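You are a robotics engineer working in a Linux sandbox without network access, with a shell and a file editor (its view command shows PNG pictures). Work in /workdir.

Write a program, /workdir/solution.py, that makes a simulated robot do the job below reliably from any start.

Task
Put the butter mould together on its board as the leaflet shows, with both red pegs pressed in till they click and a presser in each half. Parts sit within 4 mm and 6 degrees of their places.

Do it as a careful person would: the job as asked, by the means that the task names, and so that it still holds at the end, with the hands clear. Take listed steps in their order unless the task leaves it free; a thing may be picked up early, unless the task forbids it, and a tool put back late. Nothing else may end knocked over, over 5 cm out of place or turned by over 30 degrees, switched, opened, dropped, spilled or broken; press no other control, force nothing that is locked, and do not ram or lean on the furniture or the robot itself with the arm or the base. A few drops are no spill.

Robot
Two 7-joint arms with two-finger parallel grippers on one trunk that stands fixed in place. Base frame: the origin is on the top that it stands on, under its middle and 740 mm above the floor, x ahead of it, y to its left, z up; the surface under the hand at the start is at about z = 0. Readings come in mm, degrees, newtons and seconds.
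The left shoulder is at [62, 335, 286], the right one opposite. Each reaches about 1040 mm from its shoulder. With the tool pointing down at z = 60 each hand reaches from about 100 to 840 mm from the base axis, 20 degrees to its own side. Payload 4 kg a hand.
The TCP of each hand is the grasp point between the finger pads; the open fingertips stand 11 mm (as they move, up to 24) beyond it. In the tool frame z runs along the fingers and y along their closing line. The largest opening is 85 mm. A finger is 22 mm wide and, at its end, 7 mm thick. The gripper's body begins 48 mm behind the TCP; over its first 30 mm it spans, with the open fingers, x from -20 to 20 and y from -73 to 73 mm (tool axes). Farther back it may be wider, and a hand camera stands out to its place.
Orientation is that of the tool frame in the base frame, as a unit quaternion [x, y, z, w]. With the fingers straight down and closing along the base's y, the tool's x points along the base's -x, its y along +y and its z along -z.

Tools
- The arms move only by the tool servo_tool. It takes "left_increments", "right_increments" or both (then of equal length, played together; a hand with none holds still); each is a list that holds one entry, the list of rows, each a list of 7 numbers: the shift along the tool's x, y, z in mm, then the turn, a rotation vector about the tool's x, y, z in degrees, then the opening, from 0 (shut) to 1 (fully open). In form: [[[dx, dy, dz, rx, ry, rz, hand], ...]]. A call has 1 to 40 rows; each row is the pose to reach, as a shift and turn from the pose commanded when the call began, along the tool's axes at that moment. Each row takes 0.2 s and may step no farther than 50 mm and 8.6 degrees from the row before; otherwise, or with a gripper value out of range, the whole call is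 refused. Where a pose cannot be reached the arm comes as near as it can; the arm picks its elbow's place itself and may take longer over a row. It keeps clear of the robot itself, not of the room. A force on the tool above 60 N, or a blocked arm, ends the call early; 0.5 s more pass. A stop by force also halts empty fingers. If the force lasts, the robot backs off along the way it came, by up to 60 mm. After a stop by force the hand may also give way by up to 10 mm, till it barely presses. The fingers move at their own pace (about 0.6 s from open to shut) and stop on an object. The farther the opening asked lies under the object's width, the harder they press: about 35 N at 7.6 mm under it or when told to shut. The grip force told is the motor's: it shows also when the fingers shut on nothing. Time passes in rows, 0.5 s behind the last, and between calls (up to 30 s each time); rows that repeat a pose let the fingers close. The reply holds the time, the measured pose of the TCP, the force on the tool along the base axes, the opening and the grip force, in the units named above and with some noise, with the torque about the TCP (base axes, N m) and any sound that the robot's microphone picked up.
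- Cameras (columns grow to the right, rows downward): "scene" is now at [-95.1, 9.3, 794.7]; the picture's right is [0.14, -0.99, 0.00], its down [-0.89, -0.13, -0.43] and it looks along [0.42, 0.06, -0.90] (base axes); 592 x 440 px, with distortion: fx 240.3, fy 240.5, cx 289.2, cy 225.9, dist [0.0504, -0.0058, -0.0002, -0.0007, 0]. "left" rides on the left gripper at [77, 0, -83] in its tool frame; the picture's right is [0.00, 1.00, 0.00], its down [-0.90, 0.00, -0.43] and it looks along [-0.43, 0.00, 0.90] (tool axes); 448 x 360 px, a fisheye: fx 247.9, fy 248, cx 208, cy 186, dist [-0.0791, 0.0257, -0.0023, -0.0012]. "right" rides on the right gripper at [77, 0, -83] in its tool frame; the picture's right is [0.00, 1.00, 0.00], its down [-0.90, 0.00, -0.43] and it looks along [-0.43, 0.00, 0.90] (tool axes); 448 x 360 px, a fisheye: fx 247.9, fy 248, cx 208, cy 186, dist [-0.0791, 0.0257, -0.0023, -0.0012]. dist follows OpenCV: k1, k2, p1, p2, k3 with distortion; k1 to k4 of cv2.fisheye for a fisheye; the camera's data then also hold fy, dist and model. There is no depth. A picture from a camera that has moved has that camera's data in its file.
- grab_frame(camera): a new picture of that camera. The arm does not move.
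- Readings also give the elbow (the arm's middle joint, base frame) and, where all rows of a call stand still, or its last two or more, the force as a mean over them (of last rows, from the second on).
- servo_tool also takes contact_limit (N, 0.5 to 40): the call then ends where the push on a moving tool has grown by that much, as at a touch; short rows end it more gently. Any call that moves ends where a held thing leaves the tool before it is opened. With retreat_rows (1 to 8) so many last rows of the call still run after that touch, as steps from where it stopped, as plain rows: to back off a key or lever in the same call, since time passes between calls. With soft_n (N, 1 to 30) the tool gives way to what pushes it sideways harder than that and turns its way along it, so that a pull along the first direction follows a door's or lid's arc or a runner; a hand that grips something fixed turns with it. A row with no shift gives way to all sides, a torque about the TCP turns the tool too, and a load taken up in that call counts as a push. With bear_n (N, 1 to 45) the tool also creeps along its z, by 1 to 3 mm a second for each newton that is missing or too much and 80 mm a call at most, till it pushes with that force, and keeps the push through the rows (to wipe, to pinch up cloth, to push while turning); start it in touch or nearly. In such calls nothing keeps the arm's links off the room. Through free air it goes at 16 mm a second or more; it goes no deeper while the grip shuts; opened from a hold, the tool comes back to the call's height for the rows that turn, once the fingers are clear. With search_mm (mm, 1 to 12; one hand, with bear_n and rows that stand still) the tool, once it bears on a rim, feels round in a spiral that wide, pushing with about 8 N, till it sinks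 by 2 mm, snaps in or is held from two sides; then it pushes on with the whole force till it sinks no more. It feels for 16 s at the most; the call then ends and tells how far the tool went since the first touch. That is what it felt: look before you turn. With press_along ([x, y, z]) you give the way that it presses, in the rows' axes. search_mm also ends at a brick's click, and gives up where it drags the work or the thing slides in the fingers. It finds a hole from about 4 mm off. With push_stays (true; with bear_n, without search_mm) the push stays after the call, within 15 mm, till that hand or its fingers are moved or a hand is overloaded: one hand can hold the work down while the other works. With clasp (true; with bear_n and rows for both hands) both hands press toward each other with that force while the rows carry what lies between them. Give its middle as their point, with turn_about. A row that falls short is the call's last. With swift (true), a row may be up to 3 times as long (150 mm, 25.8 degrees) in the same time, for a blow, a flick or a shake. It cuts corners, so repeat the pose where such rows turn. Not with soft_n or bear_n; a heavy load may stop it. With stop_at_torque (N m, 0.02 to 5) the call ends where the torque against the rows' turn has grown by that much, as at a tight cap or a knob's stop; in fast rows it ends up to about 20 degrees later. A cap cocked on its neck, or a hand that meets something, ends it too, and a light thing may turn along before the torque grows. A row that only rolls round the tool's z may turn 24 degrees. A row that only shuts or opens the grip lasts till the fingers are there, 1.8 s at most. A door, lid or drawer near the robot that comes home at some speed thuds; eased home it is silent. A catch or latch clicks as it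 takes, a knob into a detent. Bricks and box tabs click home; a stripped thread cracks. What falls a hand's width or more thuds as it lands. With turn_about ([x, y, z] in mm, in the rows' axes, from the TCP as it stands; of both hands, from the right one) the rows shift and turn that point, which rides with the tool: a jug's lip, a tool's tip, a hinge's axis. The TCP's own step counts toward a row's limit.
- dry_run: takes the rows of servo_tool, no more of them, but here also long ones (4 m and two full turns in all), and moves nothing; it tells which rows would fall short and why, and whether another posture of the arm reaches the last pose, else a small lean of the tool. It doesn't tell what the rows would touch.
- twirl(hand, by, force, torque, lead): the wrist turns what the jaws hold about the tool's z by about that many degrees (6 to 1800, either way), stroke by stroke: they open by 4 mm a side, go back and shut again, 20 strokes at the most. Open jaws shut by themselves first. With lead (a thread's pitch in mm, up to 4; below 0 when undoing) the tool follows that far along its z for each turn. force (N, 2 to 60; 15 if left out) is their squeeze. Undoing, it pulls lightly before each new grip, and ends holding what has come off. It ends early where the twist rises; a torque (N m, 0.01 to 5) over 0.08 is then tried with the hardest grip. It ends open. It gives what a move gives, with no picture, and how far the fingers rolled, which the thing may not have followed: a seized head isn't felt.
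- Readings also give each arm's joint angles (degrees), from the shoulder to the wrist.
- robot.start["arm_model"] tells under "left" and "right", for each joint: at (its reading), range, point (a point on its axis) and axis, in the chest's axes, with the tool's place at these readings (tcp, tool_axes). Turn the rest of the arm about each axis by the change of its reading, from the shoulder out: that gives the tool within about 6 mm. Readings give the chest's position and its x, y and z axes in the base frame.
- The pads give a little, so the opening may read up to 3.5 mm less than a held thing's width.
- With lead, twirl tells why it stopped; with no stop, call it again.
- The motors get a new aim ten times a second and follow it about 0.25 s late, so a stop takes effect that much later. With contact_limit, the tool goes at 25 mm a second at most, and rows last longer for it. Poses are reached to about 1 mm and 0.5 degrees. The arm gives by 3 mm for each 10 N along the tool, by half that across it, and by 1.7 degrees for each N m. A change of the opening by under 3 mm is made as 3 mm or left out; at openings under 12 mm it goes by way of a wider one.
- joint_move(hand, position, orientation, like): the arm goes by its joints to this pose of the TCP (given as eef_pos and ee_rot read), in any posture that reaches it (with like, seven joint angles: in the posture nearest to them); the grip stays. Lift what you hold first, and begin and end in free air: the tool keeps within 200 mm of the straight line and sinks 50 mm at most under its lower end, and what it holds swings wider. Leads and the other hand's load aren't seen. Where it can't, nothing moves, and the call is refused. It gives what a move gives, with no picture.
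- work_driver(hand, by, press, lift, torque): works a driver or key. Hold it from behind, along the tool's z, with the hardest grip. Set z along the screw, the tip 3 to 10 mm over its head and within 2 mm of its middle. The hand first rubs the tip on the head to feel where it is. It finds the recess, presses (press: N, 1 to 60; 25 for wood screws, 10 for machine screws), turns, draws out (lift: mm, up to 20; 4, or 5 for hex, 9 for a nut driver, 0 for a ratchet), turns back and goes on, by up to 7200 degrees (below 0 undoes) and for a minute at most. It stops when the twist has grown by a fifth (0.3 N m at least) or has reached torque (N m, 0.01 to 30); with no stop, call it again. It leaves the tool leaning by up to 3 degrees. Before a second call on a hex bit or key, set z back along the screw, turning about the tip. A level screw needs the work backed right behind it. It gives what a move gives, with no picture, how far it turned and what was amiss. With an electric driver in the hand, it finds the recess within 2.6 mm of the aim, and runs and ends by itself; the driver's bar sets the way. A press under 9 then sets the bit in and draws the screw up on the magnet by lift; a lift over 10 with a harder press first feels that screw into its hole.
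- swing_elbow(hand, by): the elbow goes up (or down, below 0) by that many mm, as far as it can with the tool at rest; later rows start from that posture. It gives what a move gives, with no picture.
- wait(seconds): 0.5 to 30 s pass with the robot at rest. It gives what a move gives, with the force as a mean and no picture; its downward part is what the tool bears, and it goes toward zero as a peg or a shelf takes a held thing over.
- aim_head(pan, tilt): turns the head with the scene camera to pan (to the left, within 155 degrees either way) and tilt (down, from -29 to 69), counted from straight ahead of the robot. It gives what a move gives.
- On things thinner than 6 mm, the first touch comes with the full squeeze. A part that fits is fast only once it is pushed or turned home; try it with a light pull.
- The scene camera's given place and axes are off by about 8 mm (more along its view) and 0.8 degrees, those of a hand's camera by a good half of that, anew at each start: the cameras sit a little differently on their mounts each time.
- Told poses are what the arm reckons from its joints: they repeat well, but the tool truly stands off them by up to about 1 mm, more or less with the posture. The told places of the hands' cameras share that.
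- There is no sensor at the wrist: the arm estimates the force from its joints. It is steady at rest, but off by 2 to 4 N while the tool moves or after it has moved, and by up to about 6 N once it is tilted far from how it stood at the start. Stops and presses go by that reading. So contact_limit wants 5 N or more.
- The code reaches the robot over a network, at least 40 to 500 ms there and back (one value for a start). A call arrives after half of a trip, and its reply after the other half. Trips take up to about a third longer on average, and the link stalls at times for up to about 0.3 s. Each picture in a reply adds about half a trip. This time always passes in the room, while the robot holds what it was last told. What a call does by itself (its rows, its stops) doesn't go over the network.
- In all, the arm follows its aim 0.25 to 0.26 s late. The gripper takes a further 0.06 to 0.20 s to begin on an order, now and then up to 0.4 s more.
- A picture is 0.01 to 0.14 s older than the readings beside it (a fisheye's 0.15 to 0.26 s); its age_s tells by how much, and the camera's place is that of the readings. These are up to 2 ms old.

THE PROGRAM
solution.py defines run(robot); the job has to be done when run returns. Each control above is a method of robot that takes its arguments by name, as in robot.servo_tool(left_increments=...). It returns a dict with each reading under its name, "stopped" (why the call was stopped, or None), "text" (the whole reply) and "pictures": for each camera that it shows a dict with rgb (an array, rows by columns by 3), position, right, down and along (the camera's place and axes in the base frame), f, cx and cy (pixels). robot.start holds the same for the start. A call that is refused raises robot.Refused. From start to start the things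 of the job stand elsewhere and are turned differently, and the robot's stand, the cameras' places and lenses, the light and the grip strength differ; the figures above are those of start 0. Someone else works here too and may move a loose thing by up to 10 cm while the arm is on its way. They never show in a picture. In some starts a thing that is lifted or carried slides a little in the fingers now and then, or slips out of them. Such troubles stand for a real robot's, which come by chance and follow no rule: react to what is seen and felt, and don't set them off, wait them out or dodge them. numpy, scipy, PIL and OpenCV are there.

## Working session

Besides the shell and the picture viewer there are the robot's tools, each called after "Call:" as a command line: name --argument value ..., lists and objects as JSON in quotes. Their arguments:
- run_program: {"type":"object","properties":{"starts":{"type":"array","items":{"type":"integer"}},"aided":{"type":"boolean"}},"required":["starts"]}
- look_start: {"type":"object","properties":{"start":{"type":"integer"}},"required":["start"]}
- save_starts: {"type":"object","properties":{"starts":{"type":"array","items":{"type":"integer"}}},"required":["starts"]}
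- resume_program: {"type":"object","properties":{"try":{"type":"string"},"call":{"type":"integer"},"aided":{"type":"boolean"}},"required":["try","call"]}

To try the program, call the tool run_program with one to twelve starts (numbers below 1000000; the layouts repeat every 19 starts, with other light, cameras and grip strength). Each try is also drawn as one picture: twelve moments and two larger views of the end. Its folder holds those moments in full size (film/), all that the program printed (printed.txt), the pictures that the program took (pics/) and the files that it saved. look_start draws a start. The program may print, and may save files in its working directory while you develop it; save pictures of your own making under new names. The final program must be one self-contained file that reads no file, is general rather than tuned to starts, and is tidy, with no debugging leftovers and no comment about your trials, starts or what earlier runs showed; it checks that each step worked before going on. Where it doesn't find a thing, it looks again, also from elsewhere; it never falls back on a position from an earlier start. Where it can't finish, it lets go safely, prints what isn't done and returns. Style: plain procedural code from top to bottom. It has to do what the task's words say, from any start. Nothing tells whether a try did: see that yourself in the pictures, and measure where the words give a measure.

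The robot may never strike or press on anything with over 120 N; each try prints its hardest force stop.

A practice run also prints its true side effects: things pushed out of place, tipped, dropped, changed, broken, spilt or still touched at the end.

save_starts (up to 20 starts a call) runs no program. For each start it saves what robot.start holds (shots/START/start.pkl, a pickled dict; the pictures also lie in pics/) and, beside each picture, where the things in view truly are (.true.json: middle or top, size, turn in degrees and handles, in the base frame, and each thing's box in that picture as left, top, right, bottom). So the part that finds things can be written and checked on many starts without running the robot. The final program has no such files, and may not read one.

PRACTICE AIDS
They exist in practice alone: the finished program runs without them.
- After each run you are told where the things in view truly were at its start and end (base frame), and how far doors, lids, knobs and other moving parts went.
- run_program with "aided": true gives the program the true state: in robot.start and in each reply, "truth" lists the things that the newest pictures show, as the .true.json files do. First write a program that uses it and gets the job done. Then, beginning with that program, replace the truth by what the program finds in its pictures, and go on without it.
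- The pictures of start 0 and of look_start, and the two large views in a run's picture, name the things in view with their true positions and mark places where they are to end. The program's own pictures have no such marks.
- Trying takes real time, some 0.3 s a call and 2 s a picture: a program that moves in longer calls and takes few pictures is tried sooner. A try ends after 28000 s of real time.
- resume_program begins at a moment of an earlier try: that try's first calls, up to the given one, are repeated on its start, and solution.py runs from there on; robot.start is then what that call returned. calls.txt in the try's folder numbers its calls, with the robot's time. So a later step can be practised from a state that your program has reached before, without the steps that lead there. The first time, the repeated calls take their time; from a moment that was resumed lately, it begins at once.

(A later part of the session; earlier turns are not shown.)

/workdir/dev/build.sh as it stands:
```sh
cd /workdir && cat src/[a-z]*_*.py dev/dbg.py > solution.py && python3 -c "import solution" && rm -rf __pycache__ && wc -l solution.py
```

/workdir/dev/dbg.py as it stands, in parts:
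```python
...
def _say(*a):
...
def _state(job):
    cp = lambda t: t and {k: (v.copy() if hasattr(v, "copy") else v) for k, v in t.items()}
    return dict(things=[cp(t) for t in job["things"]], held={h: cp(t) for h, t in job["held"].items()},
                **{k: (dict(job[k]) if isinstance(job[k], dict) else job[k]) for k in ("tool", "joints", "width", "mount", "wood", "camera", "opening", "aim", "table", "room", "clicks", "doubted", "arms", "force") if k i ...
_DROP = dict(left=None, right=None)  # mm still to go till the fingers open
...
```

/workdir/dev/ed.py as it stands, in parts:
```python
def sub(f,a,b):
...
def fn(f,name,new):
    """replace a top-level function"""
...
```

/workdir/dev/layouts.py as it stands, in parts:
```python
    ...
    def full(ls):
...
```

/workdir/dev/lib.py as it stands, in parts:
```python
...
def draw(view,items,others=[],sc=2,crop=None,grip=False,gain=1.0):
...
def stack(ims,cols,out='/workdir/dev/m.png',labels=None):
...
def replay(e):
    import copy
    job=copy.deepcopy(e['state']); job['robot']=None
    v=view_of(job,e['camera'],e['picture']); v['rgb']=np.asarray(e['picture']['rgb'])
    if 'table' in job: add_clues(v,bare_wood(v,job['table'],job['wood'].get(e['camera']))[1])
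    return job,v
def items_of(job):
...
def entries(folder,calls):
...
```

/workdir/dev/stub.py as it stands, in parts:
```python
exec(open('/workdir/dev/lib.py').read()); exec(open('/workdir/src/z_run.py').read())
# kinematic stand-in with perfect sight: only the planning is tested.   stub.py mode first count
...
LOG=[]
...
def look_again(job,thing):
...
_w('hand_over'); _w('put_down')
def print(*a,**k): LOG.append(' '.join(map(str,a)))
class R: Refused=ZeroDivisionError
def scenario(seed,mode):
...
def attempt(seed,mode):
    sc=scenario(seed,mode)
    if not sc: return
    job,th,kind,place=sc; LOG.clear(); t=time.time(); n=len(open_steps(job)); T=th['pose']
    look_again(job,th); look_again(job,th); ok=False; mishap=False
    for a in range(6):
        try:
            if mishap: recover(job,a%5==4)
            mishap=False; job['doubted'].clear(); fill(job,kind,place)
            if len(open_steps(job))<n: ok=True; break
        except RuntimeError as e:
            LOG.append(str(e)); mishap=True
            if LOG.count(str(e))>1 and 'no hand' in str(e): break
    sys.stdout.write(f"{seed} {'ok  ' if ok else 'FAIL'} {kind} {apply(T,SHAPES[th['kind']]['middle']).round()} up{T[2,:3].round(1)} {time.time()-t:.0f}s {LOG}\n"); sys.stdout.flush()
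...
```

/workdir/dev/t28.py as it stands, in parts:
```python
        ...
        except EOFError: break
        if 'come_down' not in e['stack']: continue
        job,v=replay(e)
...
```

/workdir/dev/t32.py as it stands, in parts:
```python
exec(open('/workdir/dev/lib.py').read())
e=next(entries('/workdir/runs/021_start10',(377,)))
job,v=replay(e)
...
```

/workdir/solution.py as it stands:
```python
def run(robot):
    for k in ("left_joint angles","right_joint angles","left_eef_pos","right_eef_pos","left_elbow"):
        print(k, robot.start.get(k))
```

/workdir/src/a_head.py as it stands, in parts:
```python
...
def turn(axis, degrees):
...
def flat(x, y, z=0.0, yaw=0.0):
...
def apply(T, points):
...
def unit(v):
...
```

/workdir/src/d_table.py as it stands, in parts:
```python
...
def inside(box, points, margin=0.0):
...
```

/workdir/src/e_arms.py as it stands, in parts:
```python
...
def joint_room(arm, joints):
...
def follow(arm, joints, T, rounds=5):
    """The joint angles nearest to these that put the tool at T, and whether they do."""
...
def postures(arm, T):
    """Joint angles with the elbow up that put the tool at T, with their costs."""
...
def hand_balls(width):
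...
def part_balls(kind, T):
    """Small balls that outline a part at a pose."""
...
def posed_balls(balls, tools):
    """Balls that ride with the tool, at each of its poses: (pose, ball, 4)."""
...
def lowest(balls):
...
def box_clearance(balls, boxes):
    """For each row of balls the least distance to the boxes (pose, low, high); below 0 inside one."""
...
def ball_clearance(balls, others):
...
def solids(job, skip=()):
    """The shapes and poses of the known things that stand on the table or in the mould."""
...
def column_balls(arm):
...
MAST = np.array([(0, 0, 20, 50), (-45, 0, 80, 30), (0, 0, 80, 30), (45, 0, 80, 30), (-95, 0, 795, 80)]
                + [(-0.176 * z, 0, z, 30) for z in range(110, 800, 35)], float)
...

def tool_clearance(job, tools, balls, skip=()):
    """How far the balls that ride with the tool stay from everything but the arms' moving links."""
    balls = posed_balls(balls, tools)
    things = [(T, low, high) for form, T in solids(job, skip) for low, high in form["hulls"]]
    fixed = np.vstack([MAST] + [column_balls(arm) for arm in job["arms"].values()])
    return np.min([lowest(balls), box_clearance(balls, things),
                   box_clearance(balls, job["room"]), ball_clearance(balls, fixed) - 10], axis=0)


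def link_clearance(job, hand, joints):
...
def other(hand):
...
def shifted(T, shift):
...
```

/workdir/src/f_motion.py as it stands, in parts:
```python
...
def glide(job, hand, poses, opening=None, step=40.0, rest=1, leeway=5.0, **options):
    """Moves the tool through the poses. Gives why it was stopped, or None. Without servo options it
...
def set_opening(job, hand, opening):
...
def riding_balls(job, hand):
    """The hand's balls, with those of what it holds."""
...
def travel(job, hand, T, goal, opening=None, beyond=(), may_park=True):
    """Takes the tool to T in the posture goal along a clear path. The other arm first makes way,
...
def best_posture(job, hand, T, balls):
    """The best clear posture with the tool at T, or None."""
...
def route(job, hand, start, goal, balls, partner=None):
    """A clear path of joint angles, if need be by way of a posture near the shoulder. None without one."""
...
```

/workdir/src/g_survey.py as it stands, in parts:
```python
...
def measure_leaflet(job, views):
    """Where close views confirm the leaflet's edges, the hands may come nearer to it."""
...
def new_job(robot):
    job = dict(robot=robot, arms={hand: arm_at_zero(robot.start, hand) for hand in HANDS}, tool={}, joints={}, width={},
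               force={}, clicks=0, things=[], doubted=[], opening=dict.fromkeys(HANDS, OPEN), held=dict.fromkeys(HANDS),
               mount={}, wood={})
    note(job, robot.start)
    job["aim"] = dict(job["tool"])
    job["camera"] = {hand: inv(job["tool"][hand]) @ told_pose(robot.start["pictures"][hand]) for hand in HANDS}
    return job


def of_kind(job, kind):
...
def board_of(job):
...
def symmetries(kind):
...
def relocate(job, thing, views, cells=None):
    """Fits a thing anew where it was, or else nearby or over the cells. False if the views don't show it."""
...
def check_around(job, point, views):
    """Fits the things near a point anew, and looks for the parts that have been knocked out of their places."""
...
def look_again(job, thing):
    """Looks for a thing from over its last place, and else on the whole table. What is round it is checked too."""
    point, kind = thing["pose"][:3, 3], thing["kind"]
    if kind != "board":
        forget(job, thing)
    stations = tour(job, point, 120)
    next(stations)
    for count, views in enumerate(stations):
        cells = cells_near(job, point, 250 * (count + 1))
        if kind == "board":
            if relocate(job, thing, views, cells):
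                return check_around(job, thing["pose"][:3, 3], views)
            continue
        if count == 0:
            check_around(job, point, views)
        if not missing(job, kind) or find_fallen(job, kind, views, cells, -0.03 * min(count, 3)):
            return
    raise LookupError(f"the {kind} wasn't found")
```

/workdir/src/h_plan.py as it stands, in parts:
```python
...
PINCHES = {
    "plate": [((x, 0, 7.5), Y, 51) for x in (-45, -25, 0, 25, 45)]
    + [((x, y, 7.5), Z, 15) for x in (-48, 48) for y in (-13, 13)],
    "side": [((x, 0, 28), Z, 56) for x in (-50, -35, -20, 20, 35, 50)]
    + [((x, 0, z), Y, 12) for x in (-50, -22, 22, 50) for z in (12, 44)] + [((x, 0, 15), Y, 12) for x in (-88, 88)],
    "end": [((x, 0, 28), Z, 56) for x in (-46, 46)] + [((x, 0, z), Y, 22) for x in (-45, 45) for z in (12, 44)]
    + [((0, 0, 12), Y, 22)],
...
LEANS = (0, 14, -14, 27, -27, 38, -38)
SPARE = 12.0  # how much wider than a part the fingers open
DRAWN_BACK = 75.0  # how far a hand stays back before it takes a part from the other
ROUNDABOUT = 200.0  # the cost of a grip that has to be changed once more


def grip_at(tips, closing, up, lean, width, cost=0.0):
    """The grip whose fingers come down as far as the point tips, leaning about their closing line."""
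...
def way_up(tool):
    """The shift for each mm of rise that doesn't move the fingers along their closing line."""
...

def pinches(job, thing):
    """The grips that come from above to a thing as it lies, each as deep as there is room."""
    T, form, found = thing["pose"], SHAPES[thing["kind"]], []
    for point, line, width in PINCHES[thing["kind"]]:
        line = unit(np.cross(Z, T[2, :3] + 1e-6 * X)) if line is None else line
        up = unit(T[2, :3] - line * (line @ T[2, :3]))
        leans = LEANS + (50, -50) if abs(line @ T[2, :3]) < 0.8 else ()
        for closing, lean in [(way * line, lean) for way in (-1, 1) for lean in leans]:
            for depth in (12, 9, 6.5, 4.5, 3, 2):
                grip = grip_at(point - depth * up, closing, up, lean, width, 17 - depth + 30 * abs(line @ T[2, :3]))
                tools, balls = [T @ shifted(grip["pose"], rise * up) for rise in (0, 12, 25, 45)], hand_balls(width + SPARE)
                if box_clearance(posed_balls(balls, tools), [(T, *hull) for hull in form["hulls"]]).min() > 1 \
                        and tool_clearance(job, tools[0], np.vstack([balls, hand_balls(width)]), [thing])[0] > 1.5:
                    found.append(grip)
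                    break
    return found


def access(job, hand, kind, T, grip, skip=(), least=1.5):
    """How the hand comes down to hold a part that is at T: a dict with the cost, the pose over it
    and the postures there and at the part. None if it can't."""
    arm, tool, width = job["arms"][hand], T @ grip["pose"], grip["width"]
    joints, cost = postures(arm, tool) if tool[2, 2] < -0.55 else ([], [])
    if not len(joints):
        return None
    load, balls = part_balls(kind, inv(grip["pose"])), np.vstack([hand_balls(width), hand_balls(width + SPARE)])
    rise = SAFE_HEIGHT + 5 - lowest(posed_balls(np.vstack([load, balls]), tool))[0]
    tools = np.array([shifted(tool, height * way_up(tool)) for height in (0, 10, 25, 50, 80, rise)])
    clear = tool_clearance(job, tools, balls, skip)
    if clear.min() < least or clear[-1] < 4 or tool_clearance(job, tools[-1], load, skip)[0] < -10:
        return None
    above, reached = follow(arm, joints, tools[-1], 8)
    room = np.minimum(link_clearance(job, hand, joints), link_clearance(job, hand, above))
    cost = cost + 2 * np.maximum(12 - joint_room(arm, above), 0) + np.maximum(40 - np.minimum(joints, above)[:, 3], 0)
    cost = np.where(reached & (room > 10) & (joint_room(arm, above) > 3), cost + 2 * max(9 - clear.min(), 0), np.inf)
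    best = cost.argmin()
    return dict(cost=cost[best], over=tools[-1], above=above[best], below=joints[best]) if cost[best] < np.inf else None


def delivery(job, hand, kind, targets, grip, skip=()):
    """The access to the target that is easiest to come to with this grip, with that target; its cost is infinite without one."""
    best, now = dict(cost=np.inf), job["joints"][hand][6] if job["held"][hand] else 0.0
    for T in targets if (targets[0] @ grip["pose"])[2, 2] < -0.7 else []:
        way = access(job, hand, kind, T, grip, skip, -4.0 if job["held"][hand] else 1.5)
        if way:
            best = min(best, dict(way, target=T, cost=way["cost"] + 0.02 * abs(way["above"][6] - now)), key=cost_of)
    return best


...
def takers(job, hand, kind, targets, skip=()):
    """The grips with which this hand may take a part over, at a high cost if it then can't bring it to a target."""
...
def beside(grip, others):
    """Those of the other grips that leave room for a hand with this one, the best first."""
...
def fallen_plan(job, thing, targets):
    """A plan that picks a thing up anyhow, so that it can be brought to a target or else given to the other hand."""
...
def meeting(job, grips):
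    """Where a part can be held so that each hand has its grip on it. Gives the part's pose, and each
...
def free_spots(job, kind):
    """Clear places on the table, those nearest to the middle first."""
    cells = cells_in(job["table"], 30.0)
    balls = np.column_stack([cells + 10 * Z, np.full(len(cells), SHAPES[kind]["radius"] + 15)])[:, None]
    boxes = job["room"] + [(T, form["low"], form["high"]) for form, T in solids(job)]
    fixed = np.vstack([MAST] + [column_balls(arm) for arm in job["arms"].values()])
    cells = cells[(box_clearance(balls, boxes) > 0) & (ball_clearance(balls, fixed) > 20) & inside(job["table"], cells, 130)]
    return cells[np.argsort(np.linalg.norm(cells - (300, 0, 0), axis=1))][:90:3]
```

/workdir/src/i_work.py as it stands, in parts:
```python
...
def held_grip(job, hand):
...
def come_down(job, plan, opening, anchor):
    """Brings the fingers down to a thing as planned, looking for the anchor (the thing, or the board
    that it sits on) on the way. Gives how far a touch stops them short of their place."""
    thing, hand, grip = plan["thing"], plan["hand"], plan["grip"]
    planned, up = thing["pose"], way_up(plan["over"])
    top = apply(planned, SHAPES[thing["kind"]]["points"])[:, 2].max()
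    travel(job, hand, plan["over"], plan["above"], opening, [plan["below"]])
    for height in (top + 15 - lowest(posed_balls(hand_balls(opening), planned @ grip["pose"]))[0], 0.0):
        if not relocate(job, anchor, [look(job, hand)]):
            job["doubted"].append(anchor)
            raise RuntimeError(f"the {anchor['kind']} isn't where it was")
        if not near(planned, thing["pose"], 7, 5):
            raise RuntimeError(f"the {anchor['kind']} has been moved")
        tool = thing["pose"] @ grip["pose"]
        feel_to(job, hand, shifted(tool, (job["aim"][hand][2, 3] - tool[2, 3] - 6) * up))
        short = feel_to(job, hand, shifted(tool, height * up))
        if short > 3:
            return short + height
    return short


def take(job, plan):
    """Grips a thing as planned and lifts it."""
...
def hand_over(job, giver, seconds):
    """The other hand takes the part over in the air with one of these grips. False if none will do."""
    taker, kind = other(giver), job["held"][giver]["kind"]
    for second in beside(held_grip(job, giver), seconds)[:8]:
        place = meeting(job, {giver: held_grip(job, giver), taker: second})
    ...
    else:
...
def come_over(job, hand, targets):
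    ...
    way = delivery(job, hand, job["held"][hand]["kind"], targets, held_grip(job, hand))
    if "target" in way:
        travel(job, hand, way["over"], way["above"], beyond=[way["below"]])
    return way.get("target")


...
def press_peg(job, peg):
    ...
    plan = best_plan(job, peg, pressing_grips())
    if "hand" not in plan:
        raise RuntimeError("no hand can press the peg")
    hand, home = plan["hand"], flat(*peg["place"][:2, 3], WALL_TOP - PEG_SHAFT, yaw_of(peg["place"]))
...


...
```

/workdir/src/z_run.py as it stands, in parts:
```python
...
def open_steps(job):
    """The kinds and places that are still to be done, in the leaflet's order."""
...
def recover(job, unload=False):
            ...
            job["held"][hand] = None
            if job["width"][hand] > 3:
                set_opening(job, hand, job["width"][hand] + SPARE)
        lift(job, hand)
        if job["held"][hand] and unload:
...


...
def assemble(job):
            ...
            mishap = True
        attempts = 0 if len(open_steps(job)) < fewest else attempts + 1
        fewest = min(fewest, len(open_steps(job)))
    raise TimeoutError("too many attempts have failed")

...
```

```bash
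cd /workdir; sed -n '/^\[313\] fallen/,/^\[329\]/p' runs/021_start10/trace.txt | cut -c1-200; cat > dev/t34.py <<'EOF'
exec(open('/workdir/dev/lib.py').read())
ims=[]
for e in entries('/workdir/runs/021_start10',range(314,361)):
    job,v=replay(e)
    if 'come_down' not in e['stack']: continue
    print(e['call'],[t for t in e['truth'] if 'peg' in t['name'] and 'lock' in t['name']], job['tool']['left'][:3,3])
    pg=[t for t in of_kind(job,'peg') if 'place' not in t][0]; relocate(job,pg,[v]); print(apply(pg['pose'],[(0,0,0),(0,0,44),(0,0,88)]))
    ims.append(draw(v,items_of(job),sc=1.5,gain=1.1))
stack(ims,2)
EOF
python3 dev/t34.py
```

```text
[313] fallen_plan peg left tilt 27 cost 121 w8 at [-19.2 -14.9   3.7] (19.3s)
[322] pic 78 left take/come_down/look
[322] relocate peg True [ 258.1 -138.6   14.4  122.4   92.1] q[0.79] (0.1s)
[325] pic 79 left take/come_down/look
[325] relocate peg True [ 257.  -139.1   15.1  122.5   92.2] q[0.72] (0.1s)
[328] PRINT Trouble: the fingers didn't get hold of the peg.
[329] servo_tool left {} STOP: stopped in row 3 (left hand): the held thing left the tool;  pos [ 253.4 -141.7   77.3] F [-0.4 -0.6 -1.3] w 0.0 []
322 [{'name': 'locking peg', 'centre': [233.0, 176.0, 53.0], 'size': [18.0, 18.0, 88.0], 'yaw': -76.0, 'tilt': 0, 'foot_top_z': [9.0, 97.0]}, {'name': 'locking peg', 'centre': [223.0, -164.0, 12.0], 'size': [18.0, 18.0, 88.0], 'yaw': 125.0, 'tilt': 90, 'foot_top_z': [1.0, 23.0]}, {'name': 'peg block', 'centre': [180.0, -269.0, 23.0], 'size': [40.0, 90.0, 46.0], 'yaw': -56.0, 'tilt': 0, 'foot_top_z': [0.0, 46.0]}] [ 255.4 -141.5  166.9]
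[[ 258.14 -138.57   14.42]
 [ 222.16 -163.84   12.81]
 [ 186.18 -189.12   11.21]]
325 [{'name': 'locking peg', 'centre': [233.0, 176.0, 53.0], 'size': [18.0, 18.0, 88.0], 'yaw': -76.0, 'tilt': 0, 'foot_top_z': [9.0, 97.0]}, {'name': 'locking peg', 'centre': [223.0, -164.0, 12.0], 'size': [18.0, 18.0, 88.0], 'yaw': 125.0, 'tilt': 90, 'foot_top_z': [1.0, 23.0]}, {'name': 'peg block', 'centre': [180.0, -269.0, 23.0], 'size': [40.0, 90.0, 46.0], 'yaw': -56.0, 'tilt': 0, 'foot_top_z': [0.0, 46.0]}] [ 254.9 -140.8   60.4]
[[ 257.02 -139.11   15.1 ]
 [ 221.14 -164.52   13.44]
 [ 185.26 -189.94   11.78]]
353 [{'name': 'locking peg', 'centre': [233.0, 176.0, 53.0], 'size': [18.0, 18.0, 88.0], 'yaw': -76.0, 'tilt': 0, 'foot_top_z': [9.0, 97.0]}, {'name': 'locking peg', 'centre': [222.0, -164.0, 12.0], 'size': [18.0, 18.0, 88.0], 'yaw': 126.0, 'tilt': 90, 'foot_top_z': [1.0, 23.0]}, {'name': 'peg block', 'centre': [180.0, -269.0, 23.0], 'size': [40.0, 90.0, 46.0], 'yaw': -56.0, 'tilt': 0, 'foot_top_z': [0.0, 46.0]}] [ 255.6 -140.4  164.9]
[[ 258.09 -137.88   12.61]
 [ 222.74 -164.07   12.42]
 [ 187.39 -190.27   12.24]]
356 [{'name': 'locking peg', 'centre': [233.0, 176.0, 53.0], 'size': [18.0, 18.0, 88.0], 'yaw': -76.0, 'tilt': 0, 'foot_top_z': [9.0, 97.0]}, {'name': 'locking peg', 'centre': [222.0, -164.0, 12.0], 'size': [18.0, 18.0, 88.0], 'yaw': 126.0, 'tilt': 90, 'foot_top_z': [1.0, 23.0]}, {'name': 'peg block', 'centre': [180.0, -269.0, 23.0], 'size': [40.0, 90.0, 46.0], 'yaw': -56.0, 'tilt': 0, 'foot_top_z': [0.0, 46.0]}] [ 256.5 -139.1   60.3]
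[[ 257.15 -137.51   13.07]
 [ 221.89 -163.81   12.23]
 [ 186.63 -190.12   11.39]]
```

View /workdir/dev/m.png

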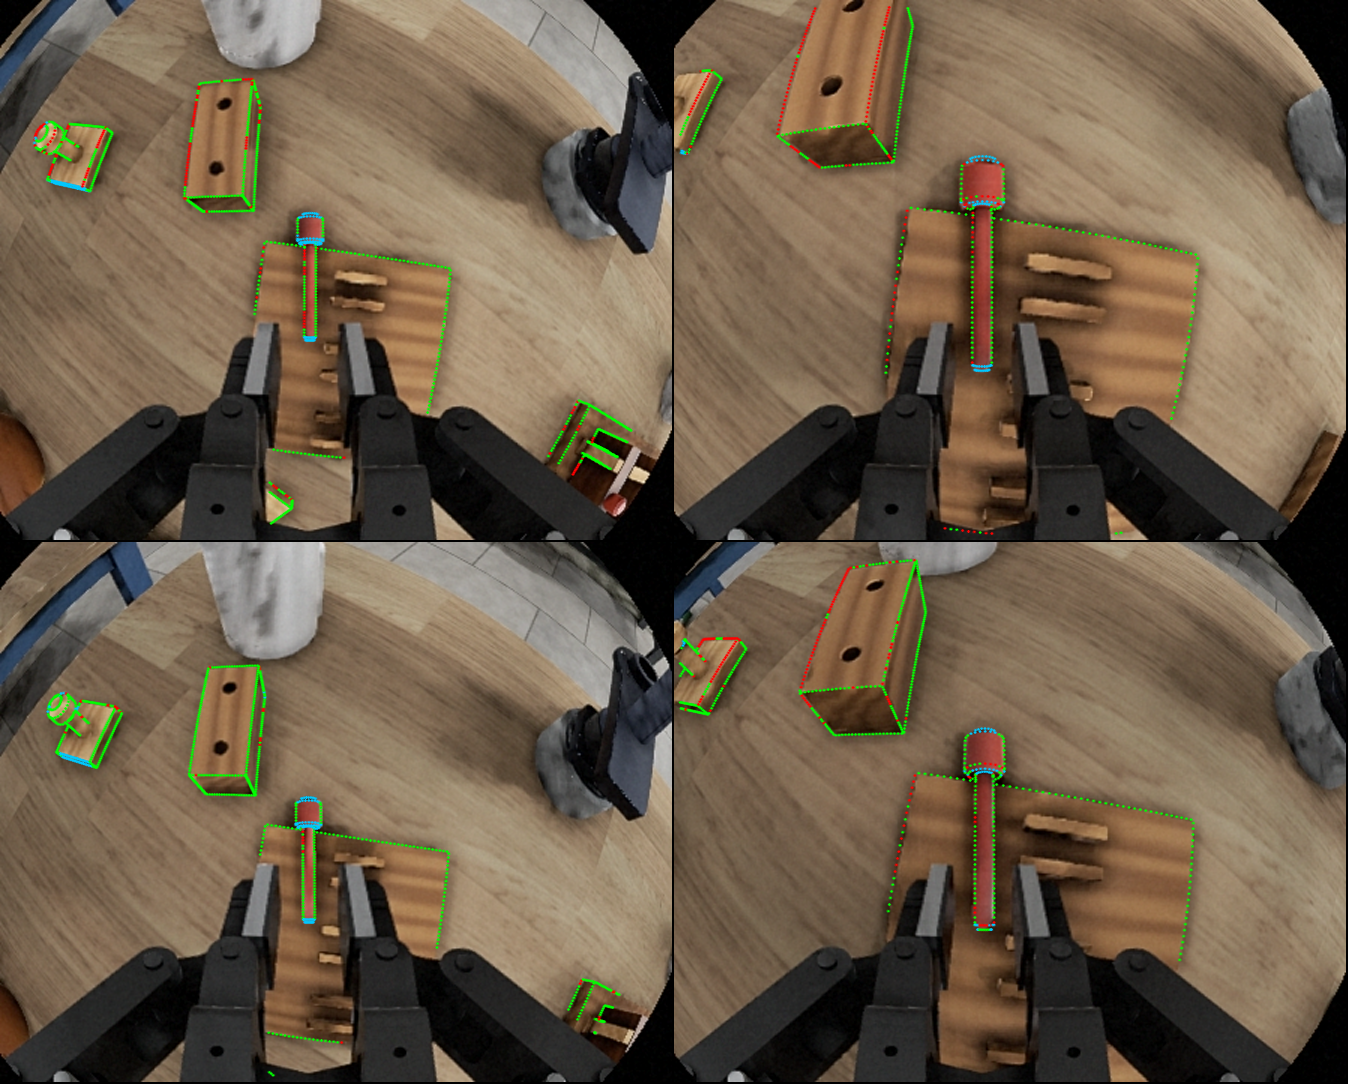

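```bash
cd /workdir; cat > /tmp/e1.py <<'EOF'
exec(open('/workdir/dev/ed.py').read())
sub('src/h_plan.py','''    best = cost.argmin()
    return dict(cost=cost[best], over=tools[-1], above=above[best], below=joints[best]) if cost[best] < np.inf else None
''','''    cost += sum(5 + 15 * (np.abs(earlier - tool) < (0.3, 0.3, 0.3, 15)).all() for earlier in job["tried"][hand])
    best = cost.argmin()
    return dict(cost=cost[best], over=tools[-1], above=above[best], below=joints[best]) if cost[best] < np.inf else None
''')
sub('src/h_plan.py','''    and the postures there and at the part. None if it can't."""''','''    and the postures there and at the part. None if it can't. What was tried in vain costs more."""''')
sub('src/g_survey.py','''               mount={}, wood={})''','''               mount={}, wood={}, tried={hand: [] for hand in HANDS})''')
sub('src/i_work.py','''    travel(job, hand, plan["over"], plan["above"], opening, [plan["below"]])
    for height in (top + 15 - lowest(posed_balls(hand_balls(opening), planned @ grip["pose"]))[0], 0.0):
''','''    sink = 3.0 if 0 < grip["width"] < 10 else 0.0  # for a lying peg's shaft the tips go down till they touch
    job["tried"][hand].append(planned @ grip["pose"])
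    travel(job, hand, plan["over"], plan["above"], opening, [plan["below"]])
    for height in (top + 15 - lowest(posed_balls(hand_balls(opening), planned @ grip["pose"]))[0], -sink):
''')
sub('src/i_work.py','''    if "target" in way:
        travel(''','''    if "target" in way:
        job["tried"][hand].append(way["target"] @ held_grip(job, hand)["pose"])
        travel(''')
sub('src/z_run.py','''            if job["width"][hand] > 3:
                set_opening(job, hand, job["width"][hand] + SPARE)
''','''            set_opening(job, hand, job["width"][hand] + SPARE)
''')
sub('src/z_run.py','''        attempts = 0 if len(open_steps(job)) < fewest else attempts + 1
        fewest = min(fewest, len(open_steps(job)))
''','''        attempts += 1
        if len(open_steps(job)) < fewest:
            fewest, attempts, job["tried"] = len(open_steps(job)), 0, {hand: [] for hand in HANDS}
''')
sub('src/g_survey.py','''        if count == 0:
            check_around(job, point, views)
''','''        if count == 0:
            measure_leaflet(job, views)
            check_around(job, point, views)
''')
sub('dev/dbg.py','"arms", "force")','"arms", "force", "tried")')
sub('dev/lib.py',"job['robot']=None\n","job['robot']=None; job.setdefault('tried',dict(left=[],right=[]))\n")
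EOF
python3 /tmp/e1.py; export OMP_NUM_THREADS=1 OPENBLAS_NUM_THREADS=1; sed -i 's/for a in range(6)/for a in range(10)/' dev/stub.py; (timeout 550 python3 dev/stub.py move - 20 96 184 > /tmp/a.txt 2>&1 &  timeout 550 python3 dev/stub.py board 2000 150 > /tmp/b.txt 2>&1; wait); wc -l /tmp/a.txt /tmp/b.txt; grep -v "\[\]$" /tmp/a.txt | cut -c1-430; echo; grep -v "s \[\]$" /tmp/b.txt | cut -c1-230
```

```text
   3 /tmp/a.txt
 150 /tmp/b.txt
 153 total
20 ok   presser [ -6. 225.  34.] up[0. 0. 1.] 15s ['no clear way for the left arm', 'no clear way for the left arm']
96 ok   presser [-39. 197.  34.] up[0. 0. 1.] 20s ['no clear way for the left arm', 'no clear way for the left arm', 'no clear way for the right arm', 'no clear way for the right arm']
184 FAIL end [-51. 114.  28.] up[0. 0. 1.] 56s ['no clear way for the left arm', 'no clear way for the left arm', 'no clear way for the right arm', 'no clear way for the right arm', 'no clear way for the left arm', 'no clear way for the left arm', 'no clear way for the right arm', 'no clear way for the left arm', 'no clear way for the right arm', 'no clear way for the left arm']

2019 FAIL end [196. -46.  14.] up[0. 0. 1.] 62s ['hand_over-', 'put_down', 'hand_over-', 'put_down', 'hand_over-', 'put_down', 'hand_over-', 'put_down', 'hand_over-', 'put_down', 'hand_over-', 'put_down', 'hand_over-', 'put_down',
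2035 ok   end [128.  82.  14.] up[0. 0. 1.] 3s ['hand_over']
```

```bash
cd /workdir; cat > /tmp/e1.py <<'EOF'
exec(open('/workdir/dev/ed.py').read())
fn('src/h_plan.py','access','''
def access(job, hand, kind, T, grip, skip=()):
    """How the hand comes down to hold a part that is at T: a dict with the cost, the pose over it
    and the postures there and at the part. None if it can't. What was tried in vain costs more."""
    arm, tool, width = job["arms"][hand], T @ grip["pose"], grip["width"]
    joints, cost = postures(arm, tool) if tool[2, 2] < -0.55 else ([], [])
    if not len(joints):
        return None
    load, balls = part_balls(kind, inv(grip["pose"])), np.vstack([hand_balls(width), hand_balls(width + SPARE)])
    rise = SAFE_HEIGHT + 5 - lowest(posed_balls(np.vstack([load, balls]), tool))[0]
    tools = np.array([shifted(tool, height * way_up(tool)) for height in (0, 10, 25, 50, 80, rise)])
    clear = tool_clearance(job, tools, balls, skip)
    if clear.min() < -4 or clear[-1] < 4 or tool_clearance(job, tools[-1], load, skip)[0] < -10:
        return None
    above, reached = follow(arm, joints, tools[-1], 8)
    room = np.minimum(link_clearance(job, hand, joints), link_clearance(job, hand, above))
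    cost += 2 * np.maximum(12 - joint_room(arm, above), 0) + np.maximum(40 - np.minimum(joints, above)[:, 3], 0)
    cost += 2 * max(9 - clear.min(), 0) + np.interp(clear.min(), (-4, 0, 1.5), (1.4 * TIGHT, TIGHT, 0))
    cost += sum(5 + 15 * (np.abs(earlier - tool) < (0.3, 0.3, 0.3, 15)).all() for earlier in job["tried"][hand])
    cost[~reached | (room < 10) | (joint_room(arm, above) < 3)] = np.inf
    best = cost.argmin()
    return dict(cost=cost[best], over=tools[-1], above=above[best], below=joints[best]) if cost[best] < np.inf else None
''')
sub('src/h_plan.py','''access(job, hand, kind, T, grip, skip, -4.0 if job["held"][hand] else 1.5)''','''access(job, hand, kind, T, grip, skip)''')
sub('src/h_plan.py','''ROUNDABOUT = 200.0  # the cost of a grip that has to be changed once more
''','''TIGHT = 100.0  # the cost of a way on which the hand may graze something
ROUNDABOUT = 250.0  # the cost of a grip that has to be changed once more
''')
sub('src/i_work.py','''        if "hand" not in plan:
            plan = min([fallen_plan(''','''        if plan["cost"] > TIGHT:
            plan = min([fallen_plan(''')
EOF
python3 /tmp/e1.py; export OMP_NUM_THREADS=1 OPENBLAS_NUM_THREADS=1; (timeout 570 python3 dev/stub.py board - 2019 2035 > /tmp/a.txt 2>&1;  python3 dev/t20.py 0 1 5 11 15 16 >> /tmp/a.txt )&  timeout 570 python3 dev/stub.py fall 1027 150 > /tmp/b.txt 2>&1; wait; wc -l /tmp/a.txt /tmp/b.txt; cat /tmp/a.txt | cut -c1-430; echo; grep -v "s \[\]$\|s \['hand_over'\]$" /tmp/b.txt | cut -c1-230
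```

```text
   8 /tmp/a.txt
  39 /tmp/b.txt
  47 total
2019 ok   end [196. -46.  14.] up[0. 0. 1.] 2s []
2035 ok   end [128.  82.  14.] up[0. 0. 1.] 3s ['hand_over']
0 [184. 118.] pla:r27(lr) sid:r0(lr) sid:r0(lr) end:l3(lr) end:l73(lr) div:r10(lr) peg:l21(lr) peg:l26(lr) pre:r3(lr) pre:l13(lr)
1 [303. 385.] pla:l35(l) sid:l12(l) sid:l24(l) end:l1(lr) end:l33(lr) div:r24(lr) peg:l12(lr) peg:l29(lr) pre:l3(lr) pre:r38(lr)
5 [252. -68.] pla*:-inf(lr) sid:l6(lr) sid:l12(lr) end:r0(lr) end:l1(lr) div:r43(lr) peg:r12(lr) peg:r13(lr) pre:r4(lr) pre:r4(lr)
11 [278. 250.] pla:l34(lr) sid:r2(lr) sid:r2(lr) end:l2(lr) end:l49(lr) div:r8(lr) peg:l12(lr) peg:l30(lr) pre:r4(lr) pre:r13(lr)
15 [245. 247.] pla:l46(lr) sid:r0(lr) sid:r0(lr) end:l24(lr) end:l44(lr) div:l27(lr) peg:r21(lr) peg:r19(lr) pre:r3(lr) pre:l17(lr)
16 [218. 201.] pla:r28(lr) sid:r1(lr) sid:r12(lr) end:r19(lr) end:l50(lr) div:r26(lr) peg:r21(lr) peg:l21(lr) pre:r4(lr) pre:r25(lr)

1027 FAIL peg [ 81. -22.   7.] up[0.  1.  0.1] 343s ['hand_over-', 'hand_over-', "the peg can't be brought to its place", 'hand_over-', 'hand_over-', "the peg can't be brought to its place", 'hand_over-', 'hand_over-', "the peg ca
1043 FAIL peg [ 154. -309.    7.] up[0.  1.  0.1] 40s ['no hand can take the peg', 'no hand can take the peg']
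1047 FAIL side [79. 30.  6.] up[0. 1. 0.] 4s ['no hand can take the side', 'no hand can take the side']
```

```bash
cd /workdir; grep 1027 /tmp/b.txt | cut -c1-1200; cat > dev/t35.py <<'EOF'
__name__='x'; exec(open('/workdir/dev/stub.py').read())
import builtins; print=builtins.print
def topview(job,th,sc=1.0):
    im=np.full((700,900,3),255,np.uint8); px=lambda p:(int(450-(p[1]-c[1])*2),int(350-(p[0]-c[0])*2)); c=apply(th['pose'],SHAPES[th['kind']]['middle'])
    for t in job['things']:
        for p in apply(t['pose'],SHAPES[t['kind']]['points']): cv2.circle(im,px(p),1,(0,0,255) if t is th else (90,90,90),-1)
    for b in np.vstack([MAST[:8]]+[column_balls(a) for a in job['arms'].values()]): cv2.circle(im,px(b),int(2*b[3]),(255,0,0),1)
    return cv2.resize(im,None,fx=.6,fy=.6,interpolation=cv2.INTER_AREA)
ims=[]
for seed in map(int,sys.argv[2:]):
    job,th,kind,place=scenario(seed,sys.argv[1]); ims.append(topview(job,th))
    P=pinches(job,th); print(seed,len(P))
    for g in P[:40:3]:
        tool=th['pose']@g['pose']; balls=np.vstack([hand_balls(g['width']), hand_balls(g['width'] + SPARE)])
        cl=tool_clearance(job,np.array([shifted(tool,h*Z) for h in (0,10,25,50,80,130)]),balls,[th])
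        print('  ',g['width'],g['pose'][:3,3].round(),tool[:3,2].round(2),cl.round(),[(len(postures(job['arms'][h],tool)[0]),bool(access(job,h,kind,th['pose'],g,[th]))) for h in HANDS])
stack(ims,3)
EOF
python3 dev/t35.py fall 1027 1043 1047
```

```text
1027 FAIL peg [ 81. -22.   7.] up[0.  1.  0.1] 343s ['hand_over-', 'hand_over-', "the peg can't be brought to its place", 'hand_over-', 'hand_over-', "the peg can't be brought to its place", 'hand_over-', 'hand_over-', "the peg can't be brought to its place", 'hand_over-', 'hand_over-', "the peg can't be brought to its place", 'put_down-', 'put_down-', 'no hand can take the peg', 'no hand can take the peg']
1027 1
   8 [ 0. 20.  2.] [-0.63 -0.44 -0.64] [ 2.  6. 14.  5.  6. 35.] [(5, True), (5, True)]
1043 1
   8 [ 0. 24. 39.] [-0.24  0.02 -0.97] [ 2.  6.  5.  6.  6. -9.] [(7, False), (0, False)]
1047 0
```

View /workdir/dev/m.png

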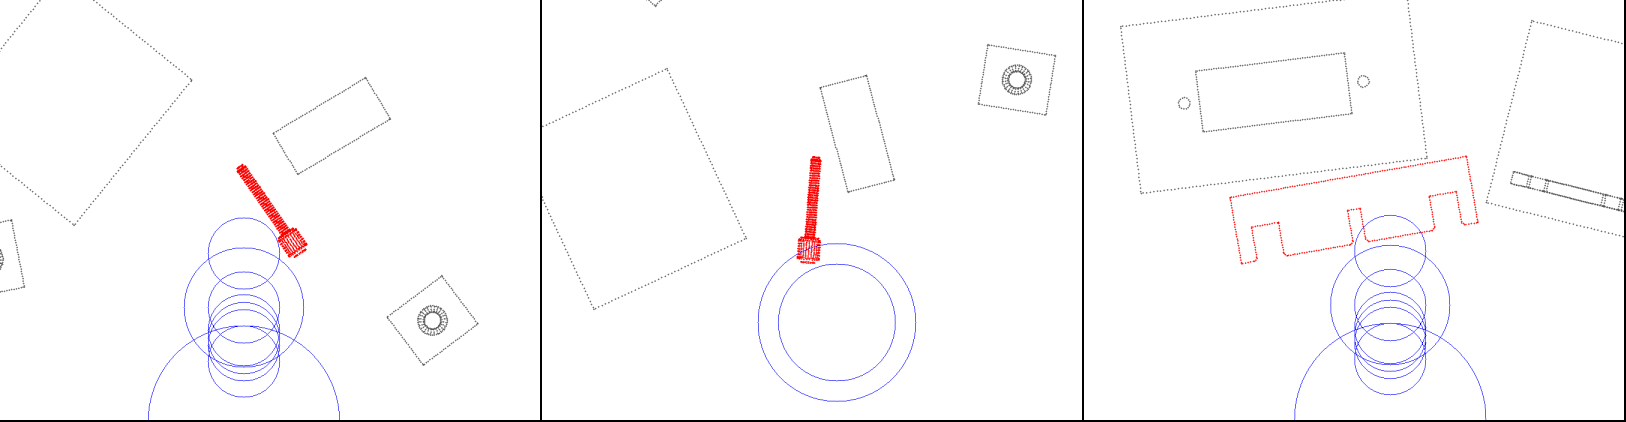

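```bash
cd /workdir; cat > /tmp/e1.py <<'EOF'
exec(open('/workdir/dev/ed.py').read())
sub('src/e_arms.py','''def tool_clearance(job, tools, balls, skip=()):
    """How far the balls that ride with the tool stay from everything but the arms' moving links."""
    balls = posed_balls(balls, tools)
    things = [(T, low, high) for form, T in solids(job, skip) for low, high in form["hulls"]]
    fixed = np.vstack([MAST] + [column_balls(arm) for arm in job["arms"].values()])
    return np.min([lowest(balls), box_clearance(balls, things),
                   box_clearance(balls, job["room"]), ball_clearance(balls, fixed) - 10], axis=0)
''','''def trunk_balls(job):
    return np.vstack([MAST] + [column_balls(arm) for arm in job["arms"].values()])


def tool_clearance(job, tools, balls, skip=()):
    """How far the balls that ride with the tool stay from everything but the arms' moving links."""
    balls = posed_balls(balls, tools)
    things = [(T, low, high) for form, T in solids(job, skip) for low, high in form["hulls"]]
    return np.min([lowest(balls), box_clearance(balls, things + job["room"]), ball_clearance(balls, trunk_balls(job)) - 10], axis=0)
''')
sub('src/h_plan.py','''    fixed = np.vstack([MAST] + [column_balls(arm) for arm in job["arms"].values()])
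    cells = cells[(box_clearance(balls, boxes) > 0) & (ball_clearance(balls, fixed) > 20) & inside(job["table"], cells, 130)]
''','''    clear = np.minimum(box_clearance(balls, boxes), ball_clearance(balls, trunk_balls(job)) - 20)
    cells = cells[(clear > 0) & inside(job["table"], cells, 130)]
''')
fn('src/h_plan.py','pinches','''
def pinches(job, thing):
    """The grips that come from above to a thing as it lies, each as deep as there is room."""
    T, form, found = thing["pose"], SHAPES[thing["kind"]], []
    for point, line, width in PINCHES[thing["kind"]]:
        line = unit(np.cross(Z, T[2, :3] + 1e-6 * X)) if line is None else line
        up, slope, balls = unit(T[2, :3] - line * (line @ T[2, :3])), abs(line @ T[2, :3]), hand_balls(width + SPARE)
        for closing, lean in [(way * line, lean) for way in (-1, 1) for lean in LEANS + (50, -50) if slope < 0.8]:
            grips = [grip_at(point - depth * up, closing, up, lean, width, 17 - depth + 30 * slope)
                     for depth in (12, 9, 6.5, 4.5, 3, 2)]
            tools = np.array([[T @ shifted(grip["pose"], rise * up) for grip in grips] for rise in (0, 12, 25, 45)])
            free = box_clearance(posed_balls(balls, tools), [(T, *hull) for hull in form["hulls"]]).reshape(4, -1).min(0) > 1
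            free &= lowest(posed_balls(hand_balls(width), tools[0])) > 1.5
            clear = tool_clearance(job, tools[0], np.vstack([balls, hand_balls(width)]), [thing]).clip(None, 1.5)
            if (free & (clear > -4)).any():
                found.append(grips[np.where(free, clear, -9).argmax()])
    return found
''')
sub('src/h_plan.py','''    for T in targets if (targets[0] @ grip["pose"])[2, 2] < -0.7 else []:''','''    for T in targets:''')
EOF
python3 /tmp/e1.py; cat >> dev/stub.py <<'EOF'
EOF
python3 - <<'EOF'
s=open('/workdir/dev/stub.py').read()
s=s.replace("def print(*a","""_acc,_MEMO=access,{}
def access(job,hand,kind,T,grip,skip=()):
    if kind!='peg': return _acc(job,hand,kind,T,grip,skip)
    key=(hand,((T@grip['pose']).round(2)+0).tobytes(),(T[:3,2:].round(2)+0).tobytes(),grip['width'],len(job['things']),len(skip),len(job['tried'][hand]),len(LOG))
    if key not in _MEMO: _MEMO[key]=_acc(job,hand,kind,T,grip,skip)
    return _MEMO[key]
def print(*a""").replace("LOG.clear();","LOG.clear(); _MEMO.clear();")
open('/workdir/dev/stub.py','w').write(s)
EOF
export OMP_NUM_THREADS=1 OPENBLAS_NUM_THREADS=1; (timeout 570 python3 dev/stub.py fall - 1043 1047 1027 $(seq 1200 1400) > /tmp/a.txt 2>&1 )&  timeout 570 python3 dev/stub.py fall 1066 130 > /tmp/b.txt 2>&1; wait; wc -l /tmp/a.txt /tmp/b.txt; head -3 /tmp/a.txt | cut -c1-330; echo; cat /tmp/a.txt /tmp/b.txt | tail -n +4 | grep -v "s \[\]$\|s \['hand_over'\]$" | cut -c1-230
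```

```text
   63 /tmp/a.txt
  125 /tmp/b.txt
  188 total
1043 ok   peg [ 154. -309.    7.] up[0.  1.  0.1] 5s ['hand_over']
1047 FAIL side [79. 30.  6.] up[0. 1. 0.] 3s ['no hand can take the side', 'no hand can take the side']
1027 ok   peg [ 81. -22.   7.] up[0.  1.  0.1] 286s ['hand_over-', 'hand_over-', "the peg can't be brought to its place", 'hand_over-', 'hand_over-', "the peg can't be brought to its place", 'hand_over-', 'hand_over-', "the peg can't be brought to its place", 'hand_over-', 'hand_over-', "the peg can't be brought to its place", '

1233 FAIL side [187. -27.   6.] up[0. 1. 0.] 3s ['no hand can take the side', 'no hand can take the side']
1244 ok   end [213. 449.  11.] up[0. 1. 0.] 4s ['hand_over-', 'put_down-', 'hand_over', 'hand_over-', 'put_down']
1104 ok   presser [ 318. -447.   34.] up[0. 0. 1.] 1s ['SHORT', 'SHORT']
1134 ok   peg [ 163. -533.    7.] up[0.  1.  0.1] 6s ['SHORT', 'SHORT', 'SHORT', 'SHORT', 'hand_over']
```

```bash
cd /workdir; python3 dev/t35.py fall 1233; cat > dev/t36.py <<'EOF'
__name__='x'; exec(open('/workdir/dev/stub.py').read())
import builtins; print=builtins.print
for seed in map(int,sys.argv[2:]):
    job,th,kind,place=scenario(seed,sys.argv[1]); look_again(job,th); look_again(job,th)
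    targets=[board_of(job)['pose']@place@S for S in symmetries(kind)]
    p=fallen_plan(job,th,targets); h=p['hand']; print(h,p['cost'],p['grip']['pose'].round(2))
    take(job,p); sec=takers(job,other(h),kind,targets); B=beside(held_grip(job,h),sec); print(len(B))
    for s in B[:14]:
        t=time.time(); m=meeting(job,{h:held_grip(job,h),other(h):s}); print(round(s['cost']),s['pose'][:3,2].round(2),s['pose'][:3,0].round(2),m is not None,round(time.time()-t))
EOF
python3 dev/t36.py fall 1027
```

```text
1233 0
right 128.96478560331073 [[ 0.   -1.   -0.    0.  ]
 [ 0.72  0.   -0.69 20.06]
 [ 0.69  0.    0.72  2.06]
 [ 0.    0.    0.    1.  ]]
84
12 [ 0.  0. -1.] [-1.  0.  0.] False 4
12 [ 0.  0. -1.] [-0.87 -0.5   0.  ] False 4
12 [ 0.  0. -1.] [-0.5  -0.87  0.  ] False 5
12 [ 0.  0. -1.] [-0. -1.  0.] False 4
12 [ 0.  0. -1.] [ 0.5  -0.87  0.  ] False 5
12 [ 0.  0. -1.] [ 0.87 -0.5   0.  ] False 5
12 [ 0.  0. -1.] [ 1. -0.  0.] False 4
12 [ 0.  0. -1.] [0.87 0.5  0.  ] False 5
12 [ 0.  0. -1.] [0.5  0.87 0.  ] False 5
12 [ 0.  0. -1.] [0. 1. 0.] False 4
12 [ 0.  0. -1.] [-0.5   0.87  0.  ] False 5
12 [ 0.  0. -1.] [-0.87  0.5   0.  ] False 4
21 [ 0.24  0.   -0.97] [-0.97  0.   -0.24] True 4
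21 [ 0.21  0.12 -0.97] [-0.84 -0.49 -0.24] False 5
```

View /workdir/dev/m.png

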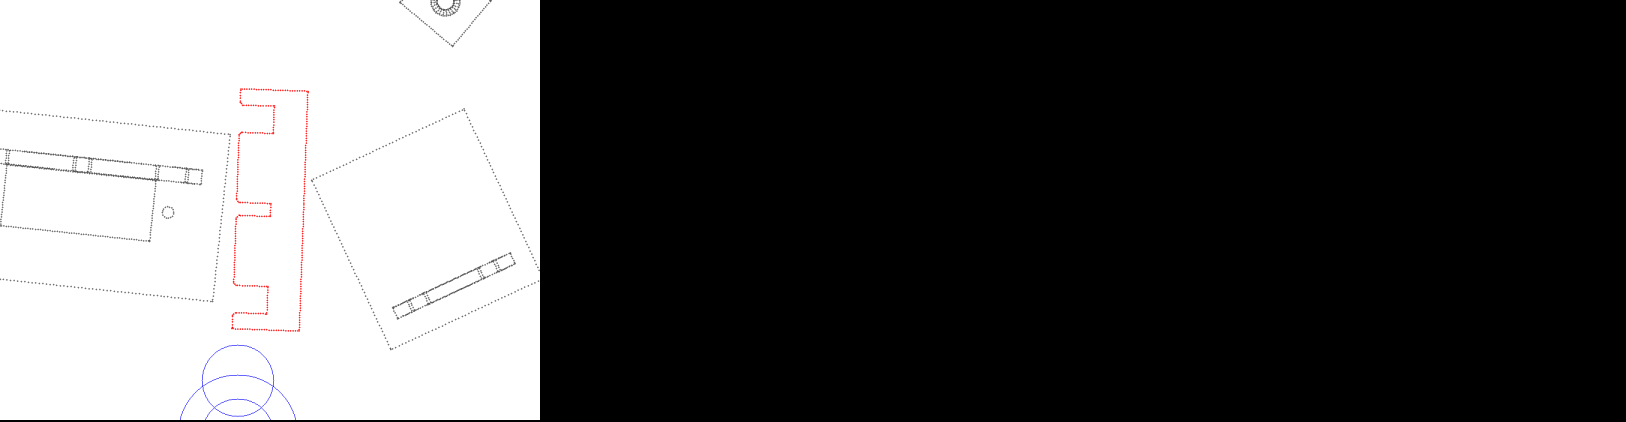

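```bash
cd /workdir; cat > /tmp/e1.py <<'EOF'
exec(open('/workdir/dev/ed.py').read())
sub('src/h_plan.py','''for z in (12, 44)] + [((x, 0, 15), Y, 12) for x in (-88, 88)],''','''for z in (12, 44)]
    + [((x, 0, 15), Y, 12) for x in (-88, 88)] + [((x, 0, 43), X, 13.4) for x in (-93.3, 93.3)],''')
sub('src/i_work.py','''    for second in beside(held_grip(job, giver), seconds)[:8]:''','''    for second in beside(held_grip(job, giver), seconds)[::1 + len(seconds) // 30]:''')
sub('src/h_plan.py','''            grips = [grip_at(point - depth * up, closing, up, lean, width, 17 - depth + 30 * slope)
                     for depth in (12, 9, 6.5, 4.5, 3, 2)]''','''            cost = 17 + 30 * slope + 0.4 * max(np.linalg.norm(point - form["middle"]) - 50, 0)
            grips = [grip_at(point - depth * up, closing, up, lean, width, cost - depth) for depth in (12, 9, 6.5, 4.5, 3, 2)]''')
EOF
python3 /tmp/e1.py; export OMP_NUM_THREADS=1 OPENBLAS_NUM_THREADS=1; (timeout 570 python3 dev/stub.py fall - 1233 1047 1027 $(seq 1260 1500) > /tmp/a.txt 2>&1 )&  timeout 570 python3 dev/stub.py fall 1500 230 > /tmp/b.txt 2>&1; wait; wc -l /tmp/a.txt /tmp/b.txt; head -3 /tmp/a.txt | cut -c1-330; echo; cat /tmp/a.txt /tmp/b.txt | tail -n +4 | grep -v "s \[\]$\|s \['hand_over'\]$" | cut -c1-230
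```

```text
  114 /tmp/a.txt
  115 /tmp/b.txt
  229 total
1233 ok   side [187. -27.   6.] up[0. 1. 0.] 4s ['hand_over']
1047 ok   side [79. 30.  6.] up[0. 1. 0.] 4s ['hand_over']
1027 ok   peg [ 81. -22.   7.] up[0.  1.  0.1] 25s ['hand_over']

1282 ok   end [436. 465.  11.] up[0. 1. 0.] 4s ['hand_over-', 'put_down-', 'hand_over', 'hand_over-', 'put_down']
1298 ok   peg [ 255. -384.    7.] up[0.  1.  0.1] 6s ['SHORT', 'SHORT', 'SHORT', 'SHORT', 'hand_over']
1363 ok   peg [ 138. -238.    7.] up[0.  1.  0.1] 28s ['no clear way for the left arm', 'no clear way for the left arm', 'hand_over']
```

```bash
cd /workdir; cat > dev/flip.py <<'EOF'


_take0, _FLIPPED = take, []
def take(job, plan):
    _take0(job, plan)
    h = plan["hand"]
    if _FLIPPED or plan["thing"]["kind"] != "plate": return
    _FLIPPED.append(1)
    for spot in free_spots(job, "plate"):
        for yaw in range(0, 360, 45):
            for tilt in (112, -112):
                P = flat(*spot[:2], 170, yaw) @ turn(Y, tilt); T = P @ held_grip(job, h)["pose"]
                goal = best_posture(job, h, T, riding_balls(job, h))
                if goal is not None and route(job, h, job["joints"][h], goal, riding_balls(job, h)) is not None:
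                    travel(job, h, T, goal); _say("DROP flip", spot, tilt)
                    glide(job, h, [shifted(T, -45 * Z)], leeway=30)
                    set_opening(job, h, 70); set_opening(job, h, 0)
                    raise RuntimeError("dev drop")
EOF
sh dev/build.sh; cat dev/flip.py >> solution.py; cat >> solution.py <<'EOF'
_ff = find_fallen
def find_fallen(job, kind, *a):
    r = _ff(job, kind, *a)
    if r and kind == "plate": raise TimeoutError("dev stop")
    return r
EOF
```

```text
2011 solution.py
```

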